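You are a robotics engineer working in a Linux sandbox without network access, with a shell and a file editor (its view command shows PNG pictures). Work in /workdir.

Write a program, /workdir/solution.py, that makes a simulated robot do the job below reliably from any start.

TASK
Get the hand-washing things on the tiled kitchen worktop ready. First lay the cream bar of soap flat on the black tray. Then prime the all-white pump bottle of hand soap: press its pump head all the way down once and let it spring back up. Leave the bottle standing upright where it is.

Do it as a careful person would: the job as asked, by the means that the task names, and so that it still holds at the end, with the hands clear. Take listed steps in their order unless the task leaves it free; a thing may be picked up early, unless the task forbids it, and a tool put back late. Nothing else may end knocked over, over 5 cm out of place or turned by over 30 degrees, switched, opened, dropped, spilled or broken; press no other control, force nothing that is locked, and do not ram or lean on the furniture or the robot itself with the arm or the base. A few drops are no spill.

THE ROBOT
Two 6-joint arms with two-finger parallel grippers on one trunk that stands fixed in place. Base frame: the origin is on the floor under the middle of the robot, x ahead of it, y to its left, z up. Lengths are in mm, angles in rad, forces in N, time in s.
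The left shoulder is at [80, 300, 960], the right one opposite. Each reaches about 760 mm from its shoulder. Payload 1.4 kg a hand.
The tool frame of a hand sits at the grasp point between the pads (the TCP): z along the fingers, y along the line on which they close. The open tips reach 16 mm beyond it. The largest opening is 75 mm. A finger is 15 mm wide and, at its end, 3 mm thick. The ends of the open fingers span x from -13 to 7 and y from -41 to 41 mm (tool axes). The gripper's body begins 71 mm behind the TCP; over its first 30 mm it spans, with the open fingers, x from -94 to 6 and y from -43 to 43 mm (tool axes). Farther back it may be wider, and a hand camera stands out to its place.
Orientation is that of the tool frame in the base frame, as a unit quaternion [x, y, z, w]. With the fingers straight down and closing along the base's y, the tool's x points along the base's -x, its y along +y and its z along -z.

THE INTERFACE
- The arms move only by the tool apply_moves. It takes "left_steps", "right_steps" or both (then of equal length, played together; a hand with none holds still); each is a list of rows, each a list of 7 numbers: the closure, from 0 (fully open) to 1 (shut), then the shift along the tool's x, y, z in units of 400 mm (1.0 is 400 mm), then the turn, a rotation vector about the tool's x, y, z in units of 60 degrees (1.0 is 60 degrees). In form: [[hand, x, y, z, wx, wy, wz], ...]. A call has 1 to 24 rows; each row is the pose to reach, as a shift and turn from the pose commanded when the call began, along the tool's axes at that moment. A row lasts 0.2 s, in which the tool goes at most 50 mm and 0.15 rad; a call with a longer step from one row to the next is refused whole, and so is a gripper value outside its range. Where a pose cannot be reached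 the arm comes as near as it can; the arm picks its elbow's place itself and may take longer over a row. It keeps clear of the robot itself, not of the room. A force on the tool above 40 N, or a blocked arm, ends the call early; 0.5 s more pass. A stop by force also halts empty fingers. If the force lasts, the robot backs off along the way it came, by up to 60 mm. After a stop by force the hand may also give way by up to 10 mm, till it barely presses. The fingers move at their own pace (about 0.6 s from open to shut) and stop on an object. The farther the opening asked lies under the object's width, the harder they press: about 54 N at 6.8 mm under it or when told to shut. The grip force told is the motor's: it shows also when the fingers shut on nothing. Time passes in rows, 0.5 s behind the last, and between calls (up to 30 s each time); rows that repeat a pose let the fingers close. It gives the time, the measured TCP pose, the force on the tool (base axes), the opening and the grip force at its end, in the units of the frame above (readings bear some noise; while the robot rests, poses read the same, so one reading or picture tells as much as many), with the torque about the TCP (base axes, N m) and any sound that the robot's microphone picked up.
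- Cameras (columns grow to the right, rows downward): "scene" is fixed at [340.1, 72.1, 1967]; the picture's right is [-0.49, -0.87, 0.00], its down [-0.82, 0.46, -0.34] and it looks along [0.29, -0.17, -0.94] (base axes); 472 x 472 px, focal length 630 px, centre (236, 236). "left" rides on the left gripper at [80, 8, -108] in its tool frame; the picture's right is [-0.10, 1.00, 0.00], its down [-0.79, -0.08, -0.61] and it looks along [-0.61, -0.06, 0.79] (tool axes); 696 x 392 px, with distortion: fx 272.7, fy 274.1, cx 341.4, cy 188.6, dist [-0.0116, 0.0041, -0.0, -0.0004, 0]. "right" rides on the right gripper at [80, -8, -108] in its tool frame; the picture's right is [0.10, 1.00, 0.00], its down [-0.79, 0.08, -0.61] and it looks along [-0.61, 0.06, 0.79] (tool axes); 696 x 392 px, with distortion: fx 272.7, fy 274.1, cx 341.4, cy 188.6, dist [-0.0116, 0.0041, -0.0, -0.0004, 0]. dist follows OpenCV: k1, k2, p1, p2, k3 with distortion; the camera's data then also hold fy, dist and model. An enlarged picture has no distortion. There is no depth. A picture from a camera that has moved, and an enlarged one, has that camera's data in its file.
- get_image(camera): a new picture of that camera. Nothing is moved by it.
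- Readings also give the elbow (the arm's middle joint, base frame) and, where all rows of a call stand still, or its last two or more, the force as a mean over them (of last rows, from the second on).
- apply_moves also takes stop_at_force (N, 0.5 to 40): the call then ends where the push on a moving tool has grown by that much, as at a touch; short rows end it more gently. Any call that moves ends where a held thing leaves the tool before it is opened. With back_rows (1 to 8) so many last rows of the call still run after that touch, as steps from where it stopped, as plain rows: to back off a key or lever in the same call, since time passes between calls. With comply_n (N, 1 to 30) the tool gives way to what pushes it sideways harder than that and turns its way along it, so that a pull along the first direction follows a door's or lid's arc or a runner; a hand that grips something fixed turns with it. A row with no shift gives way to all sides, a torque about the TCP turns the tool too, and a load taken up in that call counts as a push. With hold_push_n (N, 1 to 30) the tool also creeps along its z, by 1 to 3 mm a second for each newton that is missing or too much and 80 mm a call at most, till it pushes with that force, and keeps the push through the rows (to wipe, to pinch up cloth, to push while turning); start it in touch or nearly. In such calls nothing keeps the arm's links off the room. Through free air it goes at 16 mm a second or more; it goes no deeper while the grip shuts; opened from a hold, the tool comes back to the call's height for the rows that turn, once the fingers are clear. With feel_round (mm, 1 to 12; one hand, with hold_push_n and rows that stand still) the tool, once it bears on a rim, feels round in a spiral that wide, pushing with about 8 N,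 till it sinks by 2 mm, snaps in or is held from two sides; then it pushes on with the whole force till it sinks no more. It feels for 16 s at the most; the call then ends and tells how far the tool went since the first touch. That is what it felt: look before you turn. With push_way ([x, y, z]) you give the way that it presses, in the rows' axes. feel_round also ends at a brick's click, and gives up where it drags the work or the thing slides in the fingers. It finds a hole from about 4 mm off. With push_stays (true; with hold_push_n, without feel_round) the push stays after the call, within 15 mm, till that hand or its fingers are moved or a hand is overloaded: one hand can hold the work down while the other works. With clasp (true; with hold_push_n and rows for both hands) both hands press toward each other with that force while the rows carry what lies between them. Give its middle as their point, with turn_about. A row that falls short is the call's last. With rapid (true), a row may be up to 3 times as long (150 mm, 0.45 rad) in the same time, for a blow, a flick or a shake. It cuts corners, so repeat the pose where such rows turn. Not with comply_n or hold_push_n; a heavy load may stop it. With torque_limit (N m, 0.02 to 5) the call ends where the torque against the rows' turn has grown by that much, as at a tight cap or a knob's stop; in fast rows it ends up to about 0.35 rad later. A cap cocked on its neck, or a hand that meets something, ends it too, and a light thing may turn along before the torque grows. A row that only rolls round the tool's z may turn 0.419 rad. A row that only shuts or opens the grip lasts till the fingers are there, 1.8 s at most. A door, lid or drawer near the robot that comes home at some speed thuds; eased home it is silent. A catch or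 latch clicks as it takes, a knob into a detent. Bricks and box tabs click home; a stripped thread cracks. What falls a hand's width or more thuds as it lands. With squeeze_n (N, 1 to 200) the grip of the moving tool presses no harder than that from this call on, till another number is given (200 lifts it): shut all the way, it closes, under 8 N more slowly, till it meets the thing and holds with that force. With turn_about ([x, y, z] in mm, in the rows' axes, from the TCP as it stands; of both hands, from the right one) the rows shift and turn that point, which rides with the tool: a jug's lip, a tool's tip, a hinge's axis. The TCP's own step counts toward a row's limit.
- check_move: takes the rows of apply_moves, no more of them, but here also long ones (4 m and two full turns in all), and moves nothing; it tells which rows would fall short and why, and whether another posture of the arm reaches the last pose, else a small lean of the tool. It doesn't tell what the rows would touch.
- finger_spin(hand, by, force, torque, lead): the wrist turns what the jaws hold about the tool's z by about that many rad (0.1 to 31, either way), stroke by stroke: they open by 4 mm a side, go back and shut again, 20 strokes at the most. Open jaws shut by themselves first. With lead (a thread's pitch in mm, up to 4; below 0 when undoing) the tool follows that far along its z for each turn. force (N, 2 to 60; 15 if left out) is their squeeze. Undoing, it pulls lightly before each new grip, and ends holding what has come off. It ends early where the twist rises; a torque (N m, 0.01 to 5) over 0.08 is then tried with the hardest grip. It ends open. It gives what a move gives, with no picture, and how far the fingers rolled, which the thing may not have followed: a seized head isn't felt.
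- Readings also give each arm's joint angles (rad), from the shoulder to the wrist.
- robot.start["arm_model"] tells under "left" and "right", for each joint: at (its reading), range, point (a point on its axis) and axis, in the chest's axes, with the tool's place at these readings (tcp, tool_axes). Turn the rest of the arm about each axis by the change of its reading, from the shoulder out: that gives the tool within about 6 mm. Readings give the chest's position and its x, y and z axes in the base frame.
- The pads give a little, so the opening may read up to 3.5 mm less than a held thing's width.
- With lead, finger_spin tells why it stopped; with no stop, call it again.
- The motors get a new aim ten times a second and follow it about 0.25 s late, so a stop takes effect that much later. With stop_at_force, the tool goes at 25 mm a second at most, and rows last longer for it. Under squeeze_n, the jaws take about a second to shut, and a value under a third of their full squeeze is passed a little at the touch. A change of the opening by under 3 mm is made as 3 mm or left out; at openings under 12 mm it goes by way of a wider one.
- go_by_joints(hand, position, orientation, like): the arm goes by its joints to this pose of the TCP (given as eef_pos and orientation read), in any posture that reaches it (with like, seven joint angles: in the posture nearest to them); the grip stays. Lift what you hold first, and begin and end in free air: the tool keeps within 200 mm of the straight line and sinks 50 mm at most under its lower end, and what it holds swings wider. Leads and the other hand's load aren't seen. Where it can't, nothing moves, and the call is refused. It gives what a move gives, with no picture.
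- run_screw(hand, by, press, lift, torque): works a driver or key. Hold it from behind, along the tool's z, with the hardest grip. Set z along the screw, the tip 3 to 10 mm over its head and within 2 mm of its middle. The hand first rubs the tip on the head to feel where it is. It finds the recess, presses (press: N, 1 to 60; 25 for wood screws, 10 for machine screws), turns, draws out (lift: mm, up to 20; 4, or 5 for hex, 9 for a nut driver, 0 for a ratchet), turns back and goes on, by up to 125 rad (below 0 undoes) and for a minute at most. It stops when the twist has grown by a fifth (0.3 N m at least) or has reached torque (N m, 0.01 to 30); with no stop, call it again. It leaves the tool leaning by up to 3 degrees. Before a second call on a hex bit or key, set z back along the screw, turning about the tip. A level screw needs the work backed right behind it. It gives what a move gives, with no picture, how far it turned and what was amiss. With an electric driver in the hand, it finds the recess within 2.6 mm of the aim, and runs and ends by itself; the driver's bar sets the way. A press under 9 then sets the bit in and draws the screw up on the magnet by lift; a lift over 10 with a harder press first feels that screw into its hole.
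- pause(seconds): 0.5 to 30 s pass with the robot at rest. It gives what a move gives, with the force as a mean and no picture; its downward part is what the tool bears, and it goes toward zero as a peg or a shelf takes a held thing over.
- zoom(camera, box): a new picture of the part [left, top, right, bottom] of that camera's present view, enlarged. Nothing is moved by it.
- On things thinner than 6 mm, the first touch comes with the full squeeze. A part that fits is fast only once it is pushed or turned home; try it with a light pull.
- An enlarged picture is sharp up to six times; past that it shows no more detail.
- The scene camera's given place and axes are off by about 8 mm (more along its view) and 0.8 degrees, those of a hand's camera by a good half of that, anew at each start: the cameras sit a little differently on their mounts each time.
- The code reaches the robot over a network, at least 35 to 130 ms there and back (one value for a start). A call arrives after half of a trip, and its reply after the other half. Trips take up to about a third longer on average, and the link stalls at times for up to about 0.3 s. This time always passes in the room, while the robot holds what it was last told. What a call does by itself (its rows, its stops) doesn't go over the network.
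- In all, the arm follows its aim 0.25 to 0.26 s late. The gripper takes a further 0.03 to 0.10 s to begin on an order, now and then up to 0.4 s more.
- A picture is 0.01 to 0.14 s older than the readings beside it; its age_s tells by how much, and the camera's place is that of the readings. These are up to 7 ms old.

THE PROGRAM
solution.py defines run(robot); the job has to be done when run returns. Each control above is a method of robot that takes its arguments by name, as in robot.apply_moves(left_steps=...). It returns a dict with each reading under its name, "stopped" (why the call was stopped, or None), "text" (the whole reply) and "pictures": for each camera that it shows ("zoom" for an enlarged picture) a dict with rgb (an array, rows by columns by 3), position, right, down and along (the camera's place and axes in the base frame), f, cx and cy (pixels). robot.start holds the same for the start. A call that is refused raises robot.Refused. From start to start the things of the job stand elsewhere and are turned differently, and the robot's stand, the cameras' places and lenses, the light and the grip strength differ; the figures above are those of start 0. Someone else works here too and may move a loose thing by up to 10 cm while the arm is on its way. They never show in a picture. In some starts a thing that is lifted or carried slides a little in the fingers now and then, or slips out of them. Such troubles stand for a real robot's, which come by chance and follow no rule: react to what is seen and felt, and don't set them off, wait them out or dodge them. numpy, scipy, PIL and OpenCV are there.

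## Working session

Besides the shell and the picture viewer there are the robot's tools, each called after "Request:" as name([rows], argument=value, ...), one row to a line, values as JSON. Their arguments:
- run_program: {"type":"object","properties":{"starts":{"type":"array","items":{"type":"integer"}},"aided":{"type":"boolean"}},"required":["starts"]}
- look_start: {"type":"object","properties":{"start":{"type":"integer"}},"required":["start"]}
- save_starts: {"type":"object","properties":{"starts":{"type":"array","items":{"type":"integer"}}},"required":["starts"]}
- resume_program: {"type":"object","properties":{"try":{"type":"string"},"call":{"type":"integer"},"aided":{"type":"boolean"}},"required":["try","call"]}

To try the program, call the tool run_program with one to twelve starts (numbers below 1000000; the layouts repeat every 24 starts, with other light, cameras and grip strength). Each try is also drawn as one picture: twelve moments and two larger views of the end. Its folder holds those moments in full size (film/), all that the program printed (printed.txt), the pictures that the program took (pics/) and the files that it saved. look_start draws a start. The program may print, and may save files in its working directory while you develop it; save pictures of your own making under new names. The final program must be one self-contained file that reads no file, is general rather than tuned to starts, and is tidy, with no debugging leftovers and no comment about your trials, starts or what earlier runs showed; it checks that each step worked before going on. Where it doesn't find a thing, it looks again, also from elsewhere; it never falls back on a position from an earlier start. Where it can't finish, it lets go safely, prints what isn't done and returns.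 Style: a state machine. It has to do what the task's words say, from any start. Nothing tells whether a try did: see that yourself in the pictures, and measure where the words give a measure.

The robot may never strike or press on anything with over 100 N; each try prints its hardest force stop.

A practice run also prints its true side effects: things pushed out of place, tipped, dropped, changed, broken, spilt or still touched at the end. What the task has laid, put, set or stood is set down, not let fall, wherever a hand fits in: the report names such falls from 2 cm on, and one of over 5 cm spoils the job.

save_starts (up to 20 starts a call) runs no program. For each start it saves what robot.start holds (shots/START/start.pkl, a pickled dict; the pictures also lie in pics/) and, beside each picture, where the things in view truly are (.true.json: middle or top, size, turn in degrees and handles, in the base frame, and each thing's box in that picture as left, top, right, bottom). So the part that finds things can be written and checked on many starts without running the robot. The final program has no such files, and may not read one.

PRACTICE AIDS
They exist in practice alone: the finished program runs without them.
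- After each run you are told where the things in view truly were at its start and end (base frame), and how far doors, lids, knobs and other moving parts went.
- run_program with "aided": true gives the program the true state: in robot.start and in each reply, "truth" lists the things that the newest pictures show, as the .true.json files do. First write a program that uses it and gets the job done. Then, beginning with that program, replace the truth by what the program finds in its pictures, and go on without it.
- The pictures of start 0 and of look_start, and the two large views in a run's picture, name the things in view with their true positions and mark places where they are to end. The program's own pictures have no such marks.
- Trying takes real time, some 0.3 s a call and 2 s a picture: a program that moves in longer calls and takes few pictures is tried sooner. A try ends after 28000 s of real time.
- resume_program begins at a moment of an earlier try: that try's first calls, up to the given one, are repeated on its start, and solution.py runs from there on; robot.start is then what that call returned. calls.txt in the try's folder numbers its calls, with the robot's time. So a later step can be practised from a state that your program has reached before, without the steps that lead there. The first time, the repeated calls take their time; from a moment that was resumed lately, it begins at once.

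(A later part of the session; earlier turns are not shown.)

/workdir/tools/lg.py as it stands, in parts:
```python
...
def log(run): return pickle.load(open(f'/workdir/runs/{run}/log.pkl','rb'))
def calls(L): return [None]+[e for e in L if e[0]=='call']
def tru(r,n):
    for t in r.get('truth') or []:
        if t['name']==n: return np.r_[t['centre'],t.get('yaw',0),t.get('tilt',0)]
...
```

```bash
cd /workdir; cat runs/072_start4806/trace.txt | head -150; cat tools/lg.py; cat tools/path.py
```

```text
> prepare 0  
> survey 5  
    12 bottle [ 583.2 -183.6   77.5] 0.97 0.65
    13 bottle [537.  -57.5  -1. ] 0.46 0.65
    14 bottle [ 805.3 -253.7    2.6] 0.35 0.42
    21 found [662.9  -1.1 118.9] 0.75 1.0
   soap [662.9  -1.1 118.9] tray [ 632.2 -188.1  175.2] bottle [ 583.2 -183.6   77.5] | true [663.   4. 892. -63.   0.] [ 630. -183.  890.  175.    0.] [ 580. -178.  958.   85.    0.] 24s
> calibrate 21  
   look 23 left True pose [581.8  99.5 956.6 -18.   36.9  -1.4] moved [-3.3 -9.1  3.9  1.6  2.2 -1.8] 2.1s
   look 25 left True pose [413.2 -52.1 953.9 -45.8  24.2  -0.9] moved [ 1.   1.1  1.3 -0.7 -0.3 -0.9] 1.7s
    29 watch [ 0.1 -0.  -0. ] 0.61 1.0
    29       [0.3 0.8 2.3] 0.97 0.65
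    31 watch [ 0.1 -0.1 -0.1] 0.62 1.0
    31       [-0.1 -0.2  1. ] 0.97 0.65
    33 watch [ 0.1 -0.1 -0. ] 0.55 1.0
    33       [0.2 1.  2.1] 0.97 0.65
   look 35 right True pose [520.   10.2 947.4  35.8  33.5   2.5] moved [  1.6 -11.5  -7.8   1.   -1.9   2.8] 2.2s
    37 watch [ 0.  -0.  -0.1] 0.56 1.0
    37       [0.3 0.9 2.1] 0.97 0.65
    39 watch [ 0.  -0.1 -0.1] 0.54 1.0
    39       [0.6 0.5 2.7] 0.97 0.65
    41 watch [ 0.2  0.  -0. ] 0.61 0.97
    41       [ 0.1 -0.4  1.5] 0.97 0.65
    43 watch [ 0.1 -0.1 -0. ] 0.61 1.0
    43       [ 0.4 -0.2  1.6] 0.97 0.65
   look 45 right True pose [ 558.5 -383.2  956.6   -7.6   25.1    2.4] moved [6.3 4.  1.7 2.4 0.3 2.2] 2.0s
> survey 47  
    51 bottle [ 583.4 -183.    79.7] 0.97 0.65
    52 bottle [552.4 -59.3  87. ] 0.48 0.65
    53 bottle [ 804.9 -254.3   -0.7] 0.35 0.42
    55 found [663.1  -1.2 119. ] 0.75 1.0
   soap [663.1  -1.2 119. ] tray [ 632.2 -188.1  175.3] bottle [ 583.4 -183.    79.7] | true [663.   4. 892. -63.   0.] [ 630. -183.  890.  175.    0.] [ 580. -178.  958.   85.    0.] 11s
> choose 55  
> drag 55 left  [[683.5 -42.8 899.9 -56.5  60.   84. ]
 [623.5  61.1 899.9 -56.5  60.   84. ]]
   grip 56 left 1 0.0
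    59 watch [ 0.1 -0.  -0. ] 0.61 1.0
    59       [ 0.4 -0.4 89.1] 0.97 0.65
   settle 60 [-0.2 -0.1 -0.1] -> [-0.2 -0.1 -0.1  0.1  0.  -0.1] 0
    61 watch [ 0.1 -0.1 -0. ] 0.61 1.0
    61       [-0.2 -0.3 87.9] 0.97 0.65
   look 62 left True pose [681.6 -42.2 922.2 -56.1  59.7  83.8] moved [-1.7  0.7 -2.6  0.3 -0.4 -0. ] 1.8s
    63 soap [ 1.4 -3.1 -2.1] 0.79 0.27
   settle 65 [-0.2  1.9 -1.9] -> [ 0.4  0.  -1.4  0.1  0.2  0.2] 1
    67 drag [ 1.6 -4.9  0.1 -0.   0.6  0.7]
    68 drag [ 1.9 -3.4 -0.4  0.3  0.2  0.6]
    69 drag [ 2.6 -3.9  0.3 -0.1  0.4  0.4]
    70 drag [ 2.2 -4.5 -0.1 -0.   0.3  0.5]
    71 drag [ 1.8 -3.9 -0.6  0.   0.4  0.4]
> survey 75  
    79 bottle [ 583.4 -182.7   79.2] 0.97 0.65
    80 bottle [552.4 -59.4  -2.9] 0.48 0.65
    81 bottle [ 805.1 -254.6    1.4] 0.36 0.42
    89 found [608.5  94.8 117.9] 0.77 1.0
   soap [608.5  94.8 117.9] tray [ 632.2 -188.   175.2] bottle [ 583.4 -182.7   79.2] | true [609. 102. 892. -63.   0.] [ 630. -183.  890.  175.    0.] [ 580. -178.  958.   85.    0.] 18s
> choose 89  
> pick 89 left Hold(tilt=0.8377580409572782, along=-14, cost=4, height=5.0) [[602.  107.2 885.  -62.1  48.    0. ]]
   grip 90 left 0 74.8
   settle 92 [-1.2  1.7 -2.7] -> [ 0.4 -1.6  0.5 -0.2 -0.   0.1] 1
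    93 watch [ 0.1 -0.1 -0. ] 0.61 1.0
    93       [-0.1 -1.1 89.5] 0.97 0.65
   look 94 left True pose [585.7 136.6 919.1 -62.1  48.1   0.2] moved [ 0.8 -1.8  0.2  0.2  0.1  0.1] 1.9s
    95 soap [-0.2  0.3  0.1] 0.78 1.0
   settle 96 [-1.4 -1.1 -0.8] -> [-1.4 -1.1 -0.8 -0.6  0.3 -0.3] 0
   grip 97 left 1 47.3
> carry 97 left 
   settle 98 [ 0.3 -0.7 -2. ] -> [ 0.3 -0.7 -2.   0.  -0.1 -0.1] 0
    99 watch [ 0.1 -0.1 -0. ] 0.61 1.0
    99       [ 0.1 -0.1  0.9] 0.97 0.65
    101 watch [ 0.1 -0.1 -0. ] 0.61 1.0
    101       [-0.2 -0.7 -1.5] 0.97 0.65
    103 watch [ 0.3 -2.8  0.2] 0.59 0.89
    103       [ 0.2 -3.1  0.4] 0.97 0.65
   look 105 left True pose [ 527.8 -103.2  914.4    3.    51.8    3.6] moved [-0.8 -0.1 -0.8  0.4 -0.   0. ] 1.7s
> put 105 left  [[ 524.4 -121.7  894.    -1.4   52.     0. ]]
   settle 111 [ 2.7 18.1 -2.4] -> [ 0.7 -1.1 -2.5 -0.1  0.1 -0.3] 5
    112 watch [ -3.8 -41.8   7.7] 0.21 0.84
    116 bottle [ 580.3 -245.9   86. ] 0.97 0.65
    117 bottle [ 555.6 -392.6    3.6] 0.51 0.64
    118 bottle [ 807.1 -254.7   11. ] 0.36 0.41
  TROUBLE the tray or the bottle has been moved
> recover 118 left 
   settle 119 [-1.3  1.  -2. ] -> [-1.3  1.  -2.   0.5 -0.4  0.8] 0
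> carry 120 left 
   settle 121 [ 0.2 -0.2  2.2] -> [ 0.2 -0.2  2.2 -0.1  0.1 -0.1] 0
    122 watch [-0.1 -0.1  0.1] 0.56 0.83
    122       [0.2 0.3 1. ] 0.97 0.65
    124 watch [-0.   0.  -0.1] 0.57 0.94
    124       [0.2 0.  1.6] 0.97 0.65
    127 watch [-16.9 -30.2  12.2] 0.23 0.81
    131 bottle [ 569.  -299.6  102.4] 0.98 0.65
    132 bottle [ 556.7 -437.5    5.4] 0.62 0.45
    133 bottle [ 794.1 -280.4   13.4] 0.38 0.34
  TROUBLE the tray or the bottle has been moved
> recover 133 left 
   settle 134 [-0.5  0.4 -3.3] -> [-0.5  0.4 -3.3 -0.1 -0.4 -0.2] 0
> carry 135 left 
   settle 136 [ 0.2 -0.1 -0.4] -> [ 0.2 -0.1 -0.4  0.   0.1  0. ] 0
    137 watch [-0.1 -0.1  0. ] 0.56 0.89
    137       [-0.  -0.3 87.4] 0.98 0.65
   look 140 left True pose [537.1 -29.9 915.3  -5.1  48.2  -0.6] moved [ 1.9  1.3 -1.1 -0.2  0.2  0.1] 1.4s
> put 140 left  [[536.  -29.  885.   -3.9  48.    0. ]]
   settle 146 [ 1.8 -2.9  4.8] -> [ 0.9  0.3  1.7  0.2  0.1 -0.1] 5
    147 watch [-0. -0.  0.] 0.59 0.89
    147       [ 0.1 -0.4 88.2] 0.97 0.65
    148 put [12.7 -7.3 16.9 -1.2  4.4 -2.7]
   grip 149 left 0.21 58.8
> survey 152  
    156 bottle [ 569.2 -300.3   10.1] 0.98 0.65
    157 bottle [ 556.7 -437.6    5.4] 0.62 0.45
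    158 bottle [ 554.1 -173.2   96.3] 0.48 0.65
    160 found [561.6 -41.8  -3.8] 0.8 1.0
   soap [561.6 -41.8  -3.8] tray [ 615.9 -287.4   15.4] bottle [ 569.2 -300.3   10.1] | true [560. -35. 893.  -4.   1.] [ 613. -282.  890. -165.    0.] [ 565. -295.  958.  105.    0.] 11s
> choose 160  
> pick 160 right Hold(tilt=0.8377580409572782, along=-14, cost=4, height=5.0) [[547.6 -40.9 885.   -3.8  48.    0. ]]
   grip 161 right 0 75.0
    163 watch [-0.1 -0.   0. ] 0.59 0.89
    163       [0.2 0.8 3.7] 0.97 0.65
    165 watch [0. 0. 0.] 0.57 0.89
    165       [-0.   0.2  3.8] 0.97 0.65
   settle 167 [-2.2  0.4 -3.5] -> [ 1.2  0.2  1.2 -0.3  0.2 -0.2] 1
    168 watch [-0.1 -0.   0.1] 0.53 0.89
    168       [-0.8  0.5 94.5] 0.97 0.65
   look 169 right True pose [511.8 -38.7 919.7  -3.9  48.3  -0.2] moved [ 0.1 -0.5 -0.   0.2  0.1 -0. ] 1.8s
    170 soap [-0.8 -9.7 29.9] -0.31 1.0
  TROUBLE the soap has been moved
> recover 170 right 
> survey 174  
    178 bottle [ 569.2 -300.1   99.6] 0.98 0.65
    179 bottle [ 556.7 -437.6    5.4] 0.62 0.45
    180 bottle [ 553.9 -173.8    4.7] 0.5 0.65
    188 found [ 601.5 -126.    -7.8] 0.79 1.0
   soap [ 601.5 -126.    -7.8] tray [ 615.9 -287.4   15.4] bottle [ 569.2 -300.1   99.6] | true [ 600. -120.  892.   -9.    0.] [ 613. -282.  890. -165.    0.] [ 565. -295.  958.  105.    0.] 19s
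> choose 188  
> pick 188 right Hold(tilt=0.8377580409572782, along=-14, cost=4, height=5.0) [[ 587.6 -124.1  885.    -7.8   48.     0. ]]
   grip 189 right 0 75.0
    191 watch [-0.  0. -0.] 0.59 0.89
    191       [0.1 0.4 0.8] 0.97 0.65
    193 watch [-0.  0. -0.] 0.58 0.89
    193       [0.1 0.2 1. ] 0.97 0.65
    195 watch [-0.3 -0.1  0.1] 0.52 0.77
    195       [-0.4 -0.1  5.2] 0.98 0.65
    197 watch [-0.1  0.   0. ] 0.53 0.89
    197       [-0.1  0.2 90.7] 0.97 0.65
   settle 198 [-0.2 -1.2 -0.6] -> [-0.2 -1.2 -0.6  0.   0.1 -0. ] 0
    199 watch [-0.1 -0.   0. ] 0.55 0.89
    199       [-0.4 -0.4  4.6] 0.98 0.65
   look 200 right True pose [ 549.5 -118.1  918.4   -7.4   48.1    0.3] moved [-1.   2.   0.5  0.4 -0.   0.3] 1.7s
    201 soap [ 2.7  0.3 -0.9] 0.62 1.0
   settle 202 [-1.1 -0.5 -0.5] -> [-1.1 -0.5 -0.5 -0.  -0.1  0.2] 0
import sys,pickle,glob; sys.path[:0]=['/workdir','/workdir/tools']
from main import *; from mont import *
np.set_printoptions(precision=1,suppress=True,linewidth=220)
P6=np.array([1,1,1,1/DEG,1/DEG,1/DEG])
def log(run): return pickle.load(open(f'/workdir/runs/{run}/log.pkl','rb'))
def calls(L): return [None]+[e for e in L if e[0]=='call']
def tru(r,n):
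    for t in r.get('truth') or []:
        if t['name']==n: return np.r_[t['centre'],t.get('yaw',0),t.get('tilt',0)]
def rgb(C,n): return list(C[n][3]['pictures'].values())[0]['rgb']
from lg import *
for d in sorted(glob.glob(f'/workdir/runs/{sys.argv[1]}_*')):
    L=pickle.load(open(d+'/log.pkl','rb')); st=[e for e in L if e[0]=='start'][0][1]; state=''; xs=[]; tilt=0; C=calls(L)
    for e in L:
        if e[0]=='state': state=e[1]; lay=e[3]
        if e[0]=='send' and state=='carry':
            K=Kinematics(st,e[1]); p,R=K.forward(e[4]); p=p+R@TIP; xs+=list(p[lay.off_tray(p)>-10,0])
    b=np.array([t for c in C[1:] for t in [tru(c[3],'hand soap bottle')] if t is not None])
    print(d[14:],'least x aimed %.0f'%min(xs,default=0),'bottle moved %.0f tilt %.0f'%(np.abs(b[:,:2]-b[0,:2]).max(),b[:,4].max()) if len(b) else '',' '.join(l.split()[1]+(':'+l.split()[3][0] if l.split()[1] in('pick','drag','press') else '') for l in open(d+'/trace.txt') if l.startswith('>') and l.split()[1] not in('survey','choose','prepare','calibrate')))
```

View /workdir/runs/072_start4806/film.png

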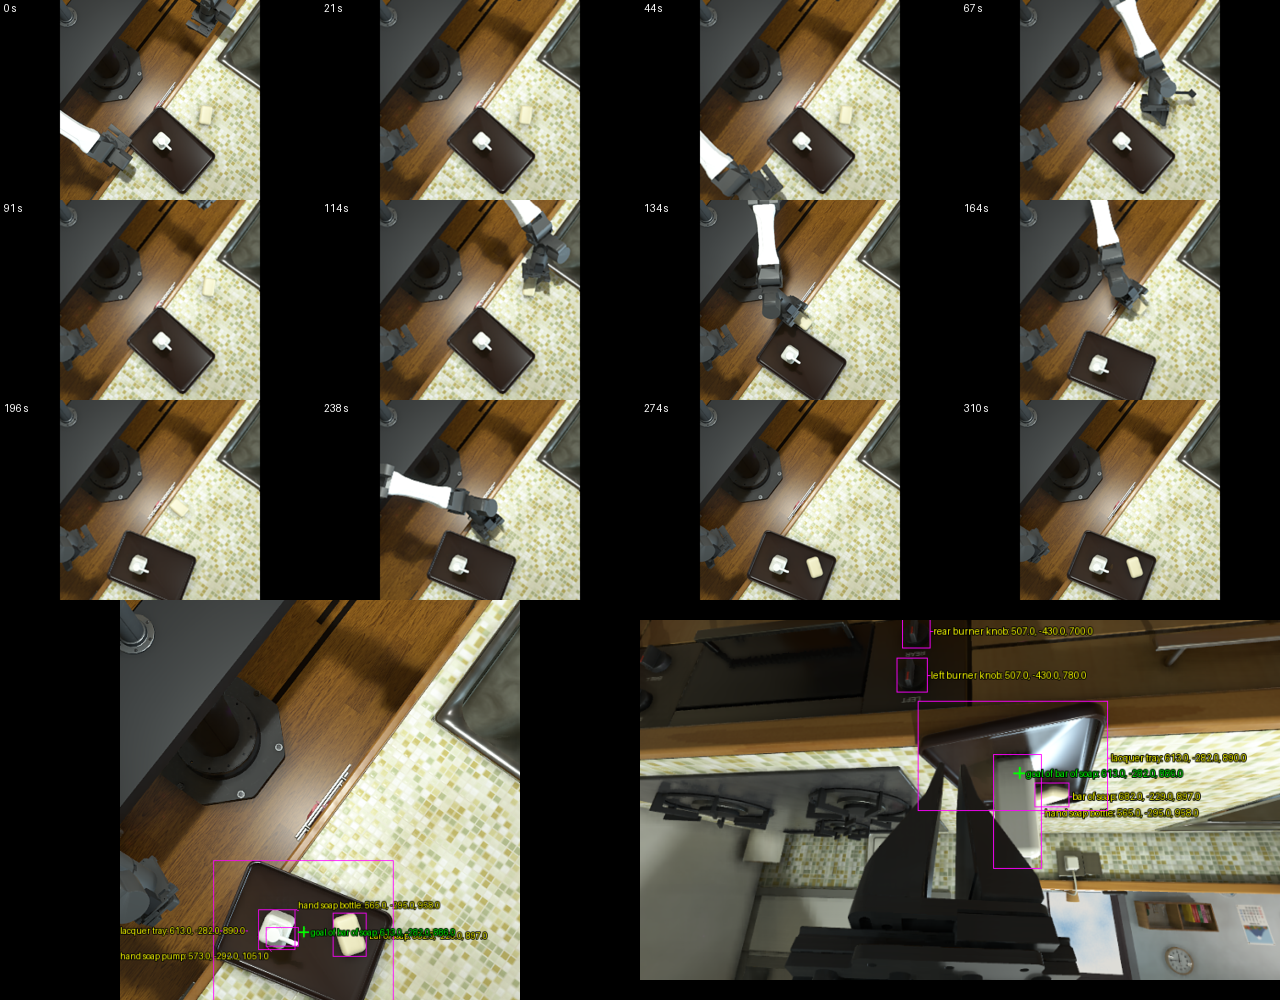

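```bash
cd /workdir; cat > /tmp/inv.py <<'E'
import sys; sys.path.insert(0,'/workdir/tools')
from lg import *
L=log('072_start4806'); C=calls(L)
for n in range(96,150):
    c=C[n]; r=c[3]
    print(n,c[1],'t%.1f'%r.get('clock',0),np.array(r.get('left_eef_pos',[0])),np.array(r.get('left_force',[0])),r.get('left_opening'),r.get('stopped'),'| soap',tru(r,'bar of soap'),'tray',tru(r,'tea tray'),'bottle',tru(r,'hand soap bottle'))
print([t['name'] for t in C[21][3].get('truth',[])])
E
python3 /tmp/inv.py; wc -l parts/*
```

```text
  219 parts/p1_base.py
  355 parts/p2_vision.py
  127 parts/p3_tiles.py
  249 parts/p4_arm.py
  395 parts/p5_plan.py
  492 parts/p6_job.py
 1837 totalTraceback (most recent call last):
  File "/tmp/inv.py", line 6, in <module>
    print(n,c[1],'t%.1f'%r.get('clock',0),np.array(r.get('left_eef_pos',[0])),np.array(r.get('left_force',[0])),r.get('left_opening'),r.get('stopped'),'| soap',tru(r,'bar of soap'),'tray',tru(r,'tea tray'),'bottle',tru(r,'hand soap bottle'))
                                                                                                                                                                                            ~~~^^^^^^^^^^^^^^
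  File "/workdir/tools/lg.py", line 9, in tru
    if t['name']==n: return np.r_[t['centre'],t.get('yaw',0),t.get('tilt',0)]
                                  ~^^^^^^^^^^
KeyError: 'centre'
```

```bash
cd /workdir; cat > /tmp/inv.py <<'E'
import sys; sys.path.insert(0,'/workdir/tools')
from lg import *
L=log('072_start4806'); C=calls(L)
print(C[21][3].get('truth',[]))
def T(r,n):
    for t in r.get('truth') or []:
        if t['name']==n and 'centre' in t: return np.r_[t['centre'],t.get('yaw',0),t.get('tilt',0)]
for n in range(96,150):
    c=C[n]; r=c[3]
    print(n,c[1],'t%.1f'%r.get('clock',0),np.array(r.get('left_eef_pos',[0])),np.array(r.get('left_force',[0])),r.get('left_opening'),r.get('stopped'),'| soap',T(r,'bar of soap'),'tray',T(r,'lacquer tray'),'bottle',T(r,'hand soap bottle'))
E
python3 /tmp/inv.py
```

```text
[{'name': 'bar of soap', 'centre': [663.0, 4.0, 892.0], 'size': [75.0, 48.0, 24.0], 'yaw': -63.0, 'tilt': 0, 'foot_top_z': [880.0, 904.0]}, {'name': 'hand soap pump', 'centre': [589.0, -179.0, 1051.0], 'handles': [[581.0, -178.0, 1058.0]], 'moves': 'slides', 'axis': [0.0, 0.0, -1.0], 'now': -0.0, 'shut_open': [0.0, 13.0]}, {'name': 'left burner knob', 'centre': [507.0, -430.0, 780.0], 'handles': [[500.0, -430.0, 780.0]], 'moves': 'turns', 'axis': [1.0, 0.0, 0.0], 'pivot': [515.0, -430.0, 780.0], 'now': -0.0, 'shut_open': [0.0, 150.0]}, {'name': 'hand soap bottle', 'centre': [580.0, -178.0, 958.0], 'size': [50.0, 50.0, 144.0], 'yaw': 85.0, 'tilt': 0, 'foot_top_z': [886.0, 1030.0]}, {'name': 'lacquer tray', 'centre': [630.0, -183.0, 890.0], 'size': [300.0, 200.0, 18.0], 'yaw': 175.0, 'tilt': 0, 'foot_top_z': [880.0, 899.0]}, {'name': 'rear burner knob', 'centre': [507.0, -430.0, 700.0], 'handles': [[500.0, -430.0, 700.0]], 'moves': 'turns', 'axis': [1.0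, 0.0, 0.0], 'pivot': [515.0, -430.0, 700.0], 'now': -0.0, 'shut_open': [0.0, 150.0]}]
96 apply_moves t109.8 [601.8 123.3 894.7] [-5.7  1.8  0.3] 74.8 None | soap [609. 102. 892. -63.   0.] tray [ 630. -183.  890.  175.    0.] bottle [ 580. -178.  958.   85.    0.]
97 apply_moves t111.6 [603.1 123.1 894. ] [-2.7  0.8 -0.2] 47.3 None | soap [609. 101. 892. -62.   0.] tray [ 630. -183.  890.  175.    0.] bottle [ 580. -178.  958.   85.    0.]
98 apply_moves t113.9 [603.2 122.9 926.4] [-0.8  0.8 -2.5] 46.9 None | soap [609. 101. 904. -63.   0.] tray [ 630. -183.  890.  175.    0.] bottle [ 580. -178.  958.   85.    0.]
99 zoom t0.0 [0] [0] None None | soap [609. 101. 904. -63.   0.] tray [ 630. -183.  890.  175.    0.] bottle [ 580. -178.  958.   85.    0.]
100 apply_moves t118.2 [563.3  21.5 923.8] [ 4.  -0.8 -0.8] 46.9 None | soap [578.   4. 904. -37.   2.] tray [ 630. -183.  890.  175.    0.] bottle [ 580. -178.  958.   85.    0.]
101 zoom t0.0 [0] [0] None None | soap [578.   4. 904. -37.   2.] tray [ 630. -183.  890.  175.    0.] bottle [ 580. -178.  958.   85.    0.]
102 apply_moves t121.2 [538.1 -45.5 922.3] [ 0.2  3.  -0.3] 46.9 None | soap [558. -51. 903. -11.   5.] tray [ 630. -186.  890.  175.    0.] bottle [ 581. -181.  958.   85.    0.]
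103 zoom t0.0 [0] [0] None None | soap [558. -51. 903. -11.   5.] tray [ 630. -186.  890.  175.    0.] bottle [ 581. -181.  958.   85.    0.]
104 apply_moves t125.2 [522.1 -92.6 922.9] [-5.4  8.2 -1.4] 46.9 None | soap [541. -95. 903.  -1.   6.] tray [ 627. -219.  890.  179.    0.] bottle [ 578. -218.  958.   89.    0.]
105 get_image t0.0 [0] [0] None None | soap [541. -95. 903.  -1.   6.] tray [ 627. -219.  890.  179.    0.] bottle [ 578. -218.  958.   89.    0.]
106 apply_moves t127.8 [522.  -92.8 916.2] [-4.6  8.7 -0.9] 46.9 None | soap [541. -95. 896.  -1.   4.] tray [ 627. -220.  890.  179.    0.] bottle [ 578. -219.  958.   89.    0.]
107 apply_moves t129.4 [ 518.1 -110.5  916.1] [1.5 1.8 1. ] 46.9 None | soap [ 537. -115.  895.   -3.    2.] tray [ 626. -239.  890. -178.    0.] bottle [ 577. -240.  958.   92.    0.]
108 apply_moves t130.5 [ 518.3 -110.4  916.2] [-1.8  4.2 -0.2] 46.9 None | soap [ 537. -115.  895.   -3.    2.] tray [ 626. -239.  890. -178.    0.] bottle [ 577. -240.  958.   92.    0.]
109 apply_moves t131.7 [ 518.3 -110.5  916.6] [-1.9  4.  -1.2] 46.9 None | soap [ 537. -115.  896.   -3.    2.] tray [ 626. -239.  890. -178.    0.] bottle [ 577. -241.  958.   92.    0.]
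110 apply_moves t132.8 [ 519.2 -110.6  915.4] [-5.4  9.2 -2.6] 46.9 None | soap [ 538. -115.  895.   -3.    2.] tray [ 626. -239.  890. -178.    0.] bottle [ 577. -241.  958.   92.    0.]
111 apply_moves t133.9 [ 519.3 -110.7  915.9] [-1.7  4.6 -2.8] 46.9 None | soap [ 538. -115.  895.   -3.    2.] tray [ 626. -239.  890. -178.    0.] bottle [ 577. -241.  958.   92.    0.]
112 zoom t0.0 [0] [0] None None | soap [ 538. -115.  895.   -3.    2.] tray [ 626. -239.  890. -178.    0.] bottle [ 577. -241.  958.   92.    0.]
113 get_image t0.0 [0] [0] None None | soap [ 538. -115.  895.   -3.    2.] tray [ 626. -239.  890. -178.    0.] bottle [ 577. -241.  958.   92.    0.]
114 zoom t0.0 [0] [0] None None | soap [ 538. -115.  895.   -3.    2.] tray [ 626. -239.  890. -178.    0.] bottle [ 577. -241.  958.   92.    0.]
115 zoom t0.0 [0] [0] None None | soap [ 538. -115.  895.   -3.    2.] tray [ 626. -239.  890. -178.    0.] bottle [ 577. -241.  958.   92.    0.]
116 zoom t0.0 [0] [0] None None | soap [ 538. -115.  895.   -3.    2.] tray [ 626. -239.  890. -178.    0.] bottle [ 577. -241.  958.   92.    0.]
117 zoom t0.0 [0] [0] None None | soap [ 538. -115.  895.   -3.    2.] tray [ 626. -239.  890. -178.    0.] bottle [ 577. -241.  958.   92.    0.]
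118 zoom t0.0 [0] [0] None None | soap [ 538. -115.  895.   -3.    2.] tray [ 626. -239.  890. -178.    0.] bottle [ 577. -241.  958.   92.    0.]
119 apply_moves t137.7 [ 517.8 -110.3  923.5] [-1.8  2.9 -1.3] 46.9 None | soap [ 536. -115.  903.   -3.    2.] tray [ 626. -239.  890. -178.    0.] bottle [ 577. -241.  958.   92.    0.]
120 apply_moves t139.1 [ 518.6 -109.3  923.1] [ 4.4 -4.3 -0.6] 46.9 None | soap [ 536. -115.  902.   -3.    2.] tray [ 626. -239.  890. -178.    0.] bottle [ 577. -241.  958.   92.    0.]
121 apply_moves t140.4 [ 519.1 -109.2  928.3] [ 2.8 -3.2 -0.2] 46.9 None | soap [ 536. -116.  907.   -3.    2.] tray [ 626. -239.  890. -178.    0.] bottle [ 577. -241.  958.   92.    0.]
122 zoom t0.0 [0] [0] None None | soap [ 536. -116.  907.   -3.    2.] tray [ 626. -239.  890. -178.    0.] bottle [ 577. -241.  958.   92.    0.]
123 apply_moves t143.2 [545.7 -78.2 926.2] [-5.6  4.8 -0.5] 46.9 None | soap [561. -85. 904.   1.   2.] tray [ 626. -239.  890. -178.    0.] bottle [ 577. -241.  958.   92.    0.]
124 zoom t0.0 [0] [0] None None | soap [561. -85. 904.   1.   2.] tray [ 626. -239.  890. -178.    0.] bottle [ 577. -241.  958.   92.    0.]
125 apply_moves t148.8 [ 537.5 -101.4  922.3] [ 8.6 -4.8  0.9] 46.9 None | soap [ 552. -118.  902.  -36.    2.] tray [ 622. -254.  890. -174.    0.] bottle [ 572. -259.  958.   96.    0.]
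126 apply_moves t151.6 [ 523.3 -133.   919.2] [-7.   6.4 -1.8] 46.9 None | soap [ 528. -158.  899.  -62.    1.] tray [ 613. -282.  890. -165.    0.] bottle [ 565. -294.  958.  105.    0.]
127 zoom t0.0 [0] [0] None None | soap [ 528. -158.  899.  -62.    1.] tray [ 613. -282.  890. -165.    0.] bottle [ 565. -294.  958.  105.    0.]
128 get_image t0.0 [0] [0] None None | soap [ 528. -158.  899.  -62.    1.] tray [ 613. -282.  890. -165.    0.] bottle [ 565. -294.  958.  105.    0.]
129 zoom t0.0 [0] [0] None None | soap [ 528. -158.  899.  -62.    1.] tray [ 613. -282.  890. -165.    0.] bottle [ 565. -295.  958.  105.    0.]
130 zoom t0.0 [0] [0] None None | soap [ 528. -158.  899.  -62.    1.] tray [ 613. -282.  890. -165.    0.] bottle [ 565. -295.  958.  105.    0.]
131 zoom t0.0 [0] [0] None None | soap [ 528. -158.  899.  -62.    1.] tray [ 613. -282.  890. -165.    0.] bottle [ 565. -295.  958.  105.    0.]
132 zoom t0.0 [0] [0] None None | soap [ 528. -158.  899.  -62.    1.] tray [ 613. -282.  890. -165.    0.] bottle [ 565. -295.  958.  105.    0.]
133 zoom t0.0 [0] [0] None None | soap [ 528. -158.  899.  -62.    1.] tray [ 613. -282.  890. -165.    0.] bottle [ 565. -295.  958.  105.    0.]
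134 apply_moves t154.8 [ 523.1 -133.3  921.7] [-4.8  4.1 -2. ] 46.9 None | soap [ 527. -158.  901.  -62.    1.] tray [ 613. -282.  890. -165.    0.] bottle [ 565. -295.  958.  105.    0.]
135 apply_moves t156.1 [ 523.  -132.9  924.1] [ 5.5 -4.  -0.4] 46.9 None | soap [ 527. -158.  902.  -62.    1.] tray [ 613. -282.  890. -165.    0.] bottle [ 565. -295.  958.  105.    0.]
136 apply_moves t157.2 [ 522.7 -133.1  923.9] [ 1.7 -1.2 -2.7] 46.9 None | soap [ 527. -158.  902.  -62.    1.] tray [ 613. -282.  890. -165.    0.] bottle [ 565. -295.  958.  105.    0.]
137 zoom t0.0 [0] [0] None None | soap [ 527. -158.  902.  -62.    1.] tray [ 613. -282.  890. -165.    0.] bottle [ 565. -295.  958.  105.    0.]
138 apply_moves t163.8 [532.4 -24.7 924.6] [ 0.8  0.3 -2.1] 46.9 None | soap [549. -33. 902.  -9.   5.] tray [ 613. -282.  890. -165.    0.] bottle [ 565. -295.  958.  105.    0.]
139 apply_moves t164.9 [530.4 -19.5 925.1] [-1.   3.3 -1.3] 46.9 None | soap [548. -27. 903.  -6.   6.] tray [ 613. -282.  890. -165.    0.] bottle [ 565. -295.  958.  105.    0.]
140 get_image t0.0 [0] [0] None None | soap [548. -27. 903.  -6.   6.] tray [ 613. -282.  890. -165.    0.] bottle [ 565. -295.  958.  105.    0.]
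141 apply_moves t167.2 [531.  -21.4 915.8] [0.  0.2 1.8] 46.9 None | soap [549. -28. 895.  -5.   4.] tray [ 613. -282.  890. -165.    0.] bottle [ 565. -295.  958.  105.    0.]
142 apply_moves t168.3 [531.6 -20.9 914.7] [-3.8  3.7  1.1] 46.9 None | soap [550. -29. 894.  -5.   3.] tray [ 613. -282.  890. -165.    0.] bottle [ 565. -295.  958.  105.    0.]
143 apply_moves t169.5 [531.8 -21.  914.6] [-4.4  4.1  0. ] 46.9 None | soap [550. -29. 894.  -5.   3.] tray [ 613. -282.  890. -165.    0.] bottle [ 565. -295.  958.  105.    0.]
144 apply_moves t170.6 [531.7 -19.9 912.5] [ 4.  -3.8  3.9] 46.9 None | soap [550. -28. 893.  -5.   1.] tray [ 613. -282.  890. -165.    0.] bottle [ 565. -295.  958.  105.    0.]
145 apply_moves t171.8 [531.9 -19.2 912.3] [ 1.2 -1.5  2.2] 46.9 None | soap [550. -28. 893.  -5.   1.] tray [ 613. -282.  890. -165.    0.] bottle [ 565. -295.  958.  105.    0.]
146 apply_moves t172.9 [530.2 -18.4 912.3] [-0.3 -0.6  2.2] 46.9 None | soap [548. -27. 893.  -5.   1.] tray [ 613. -282.  890. -165.    0.] bottle [ 565. -295.  958.  105.    0.]
147 zoom t0.0 [0] [0] None None | soap [548. -27. 893.  -5.   1.] tray [ 613. -282.  890. -165.    0.] bottle [ 565. -295.  958.  105.    0.]
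148 apply_moves t176.6 [541.1 -26.3 910.3] [-1.1  0.6  5.9] 46.9 None | soap [560. -35. 893.  -4.   2.] tray [ 613. -282.  890. -165.    0.] bottle [ 565. -295.  958.  105.    0.]
149 apply_moves t178.3 [536.8 -24.3 896.1] [-0.2 -0.1  2.1] 58.8 None | soap [560. -35. 893.  -4.   1.] tray [ 613. -282.  890. -165.    0.] bottle [ 565. -295.  958.  105.    0.]
```

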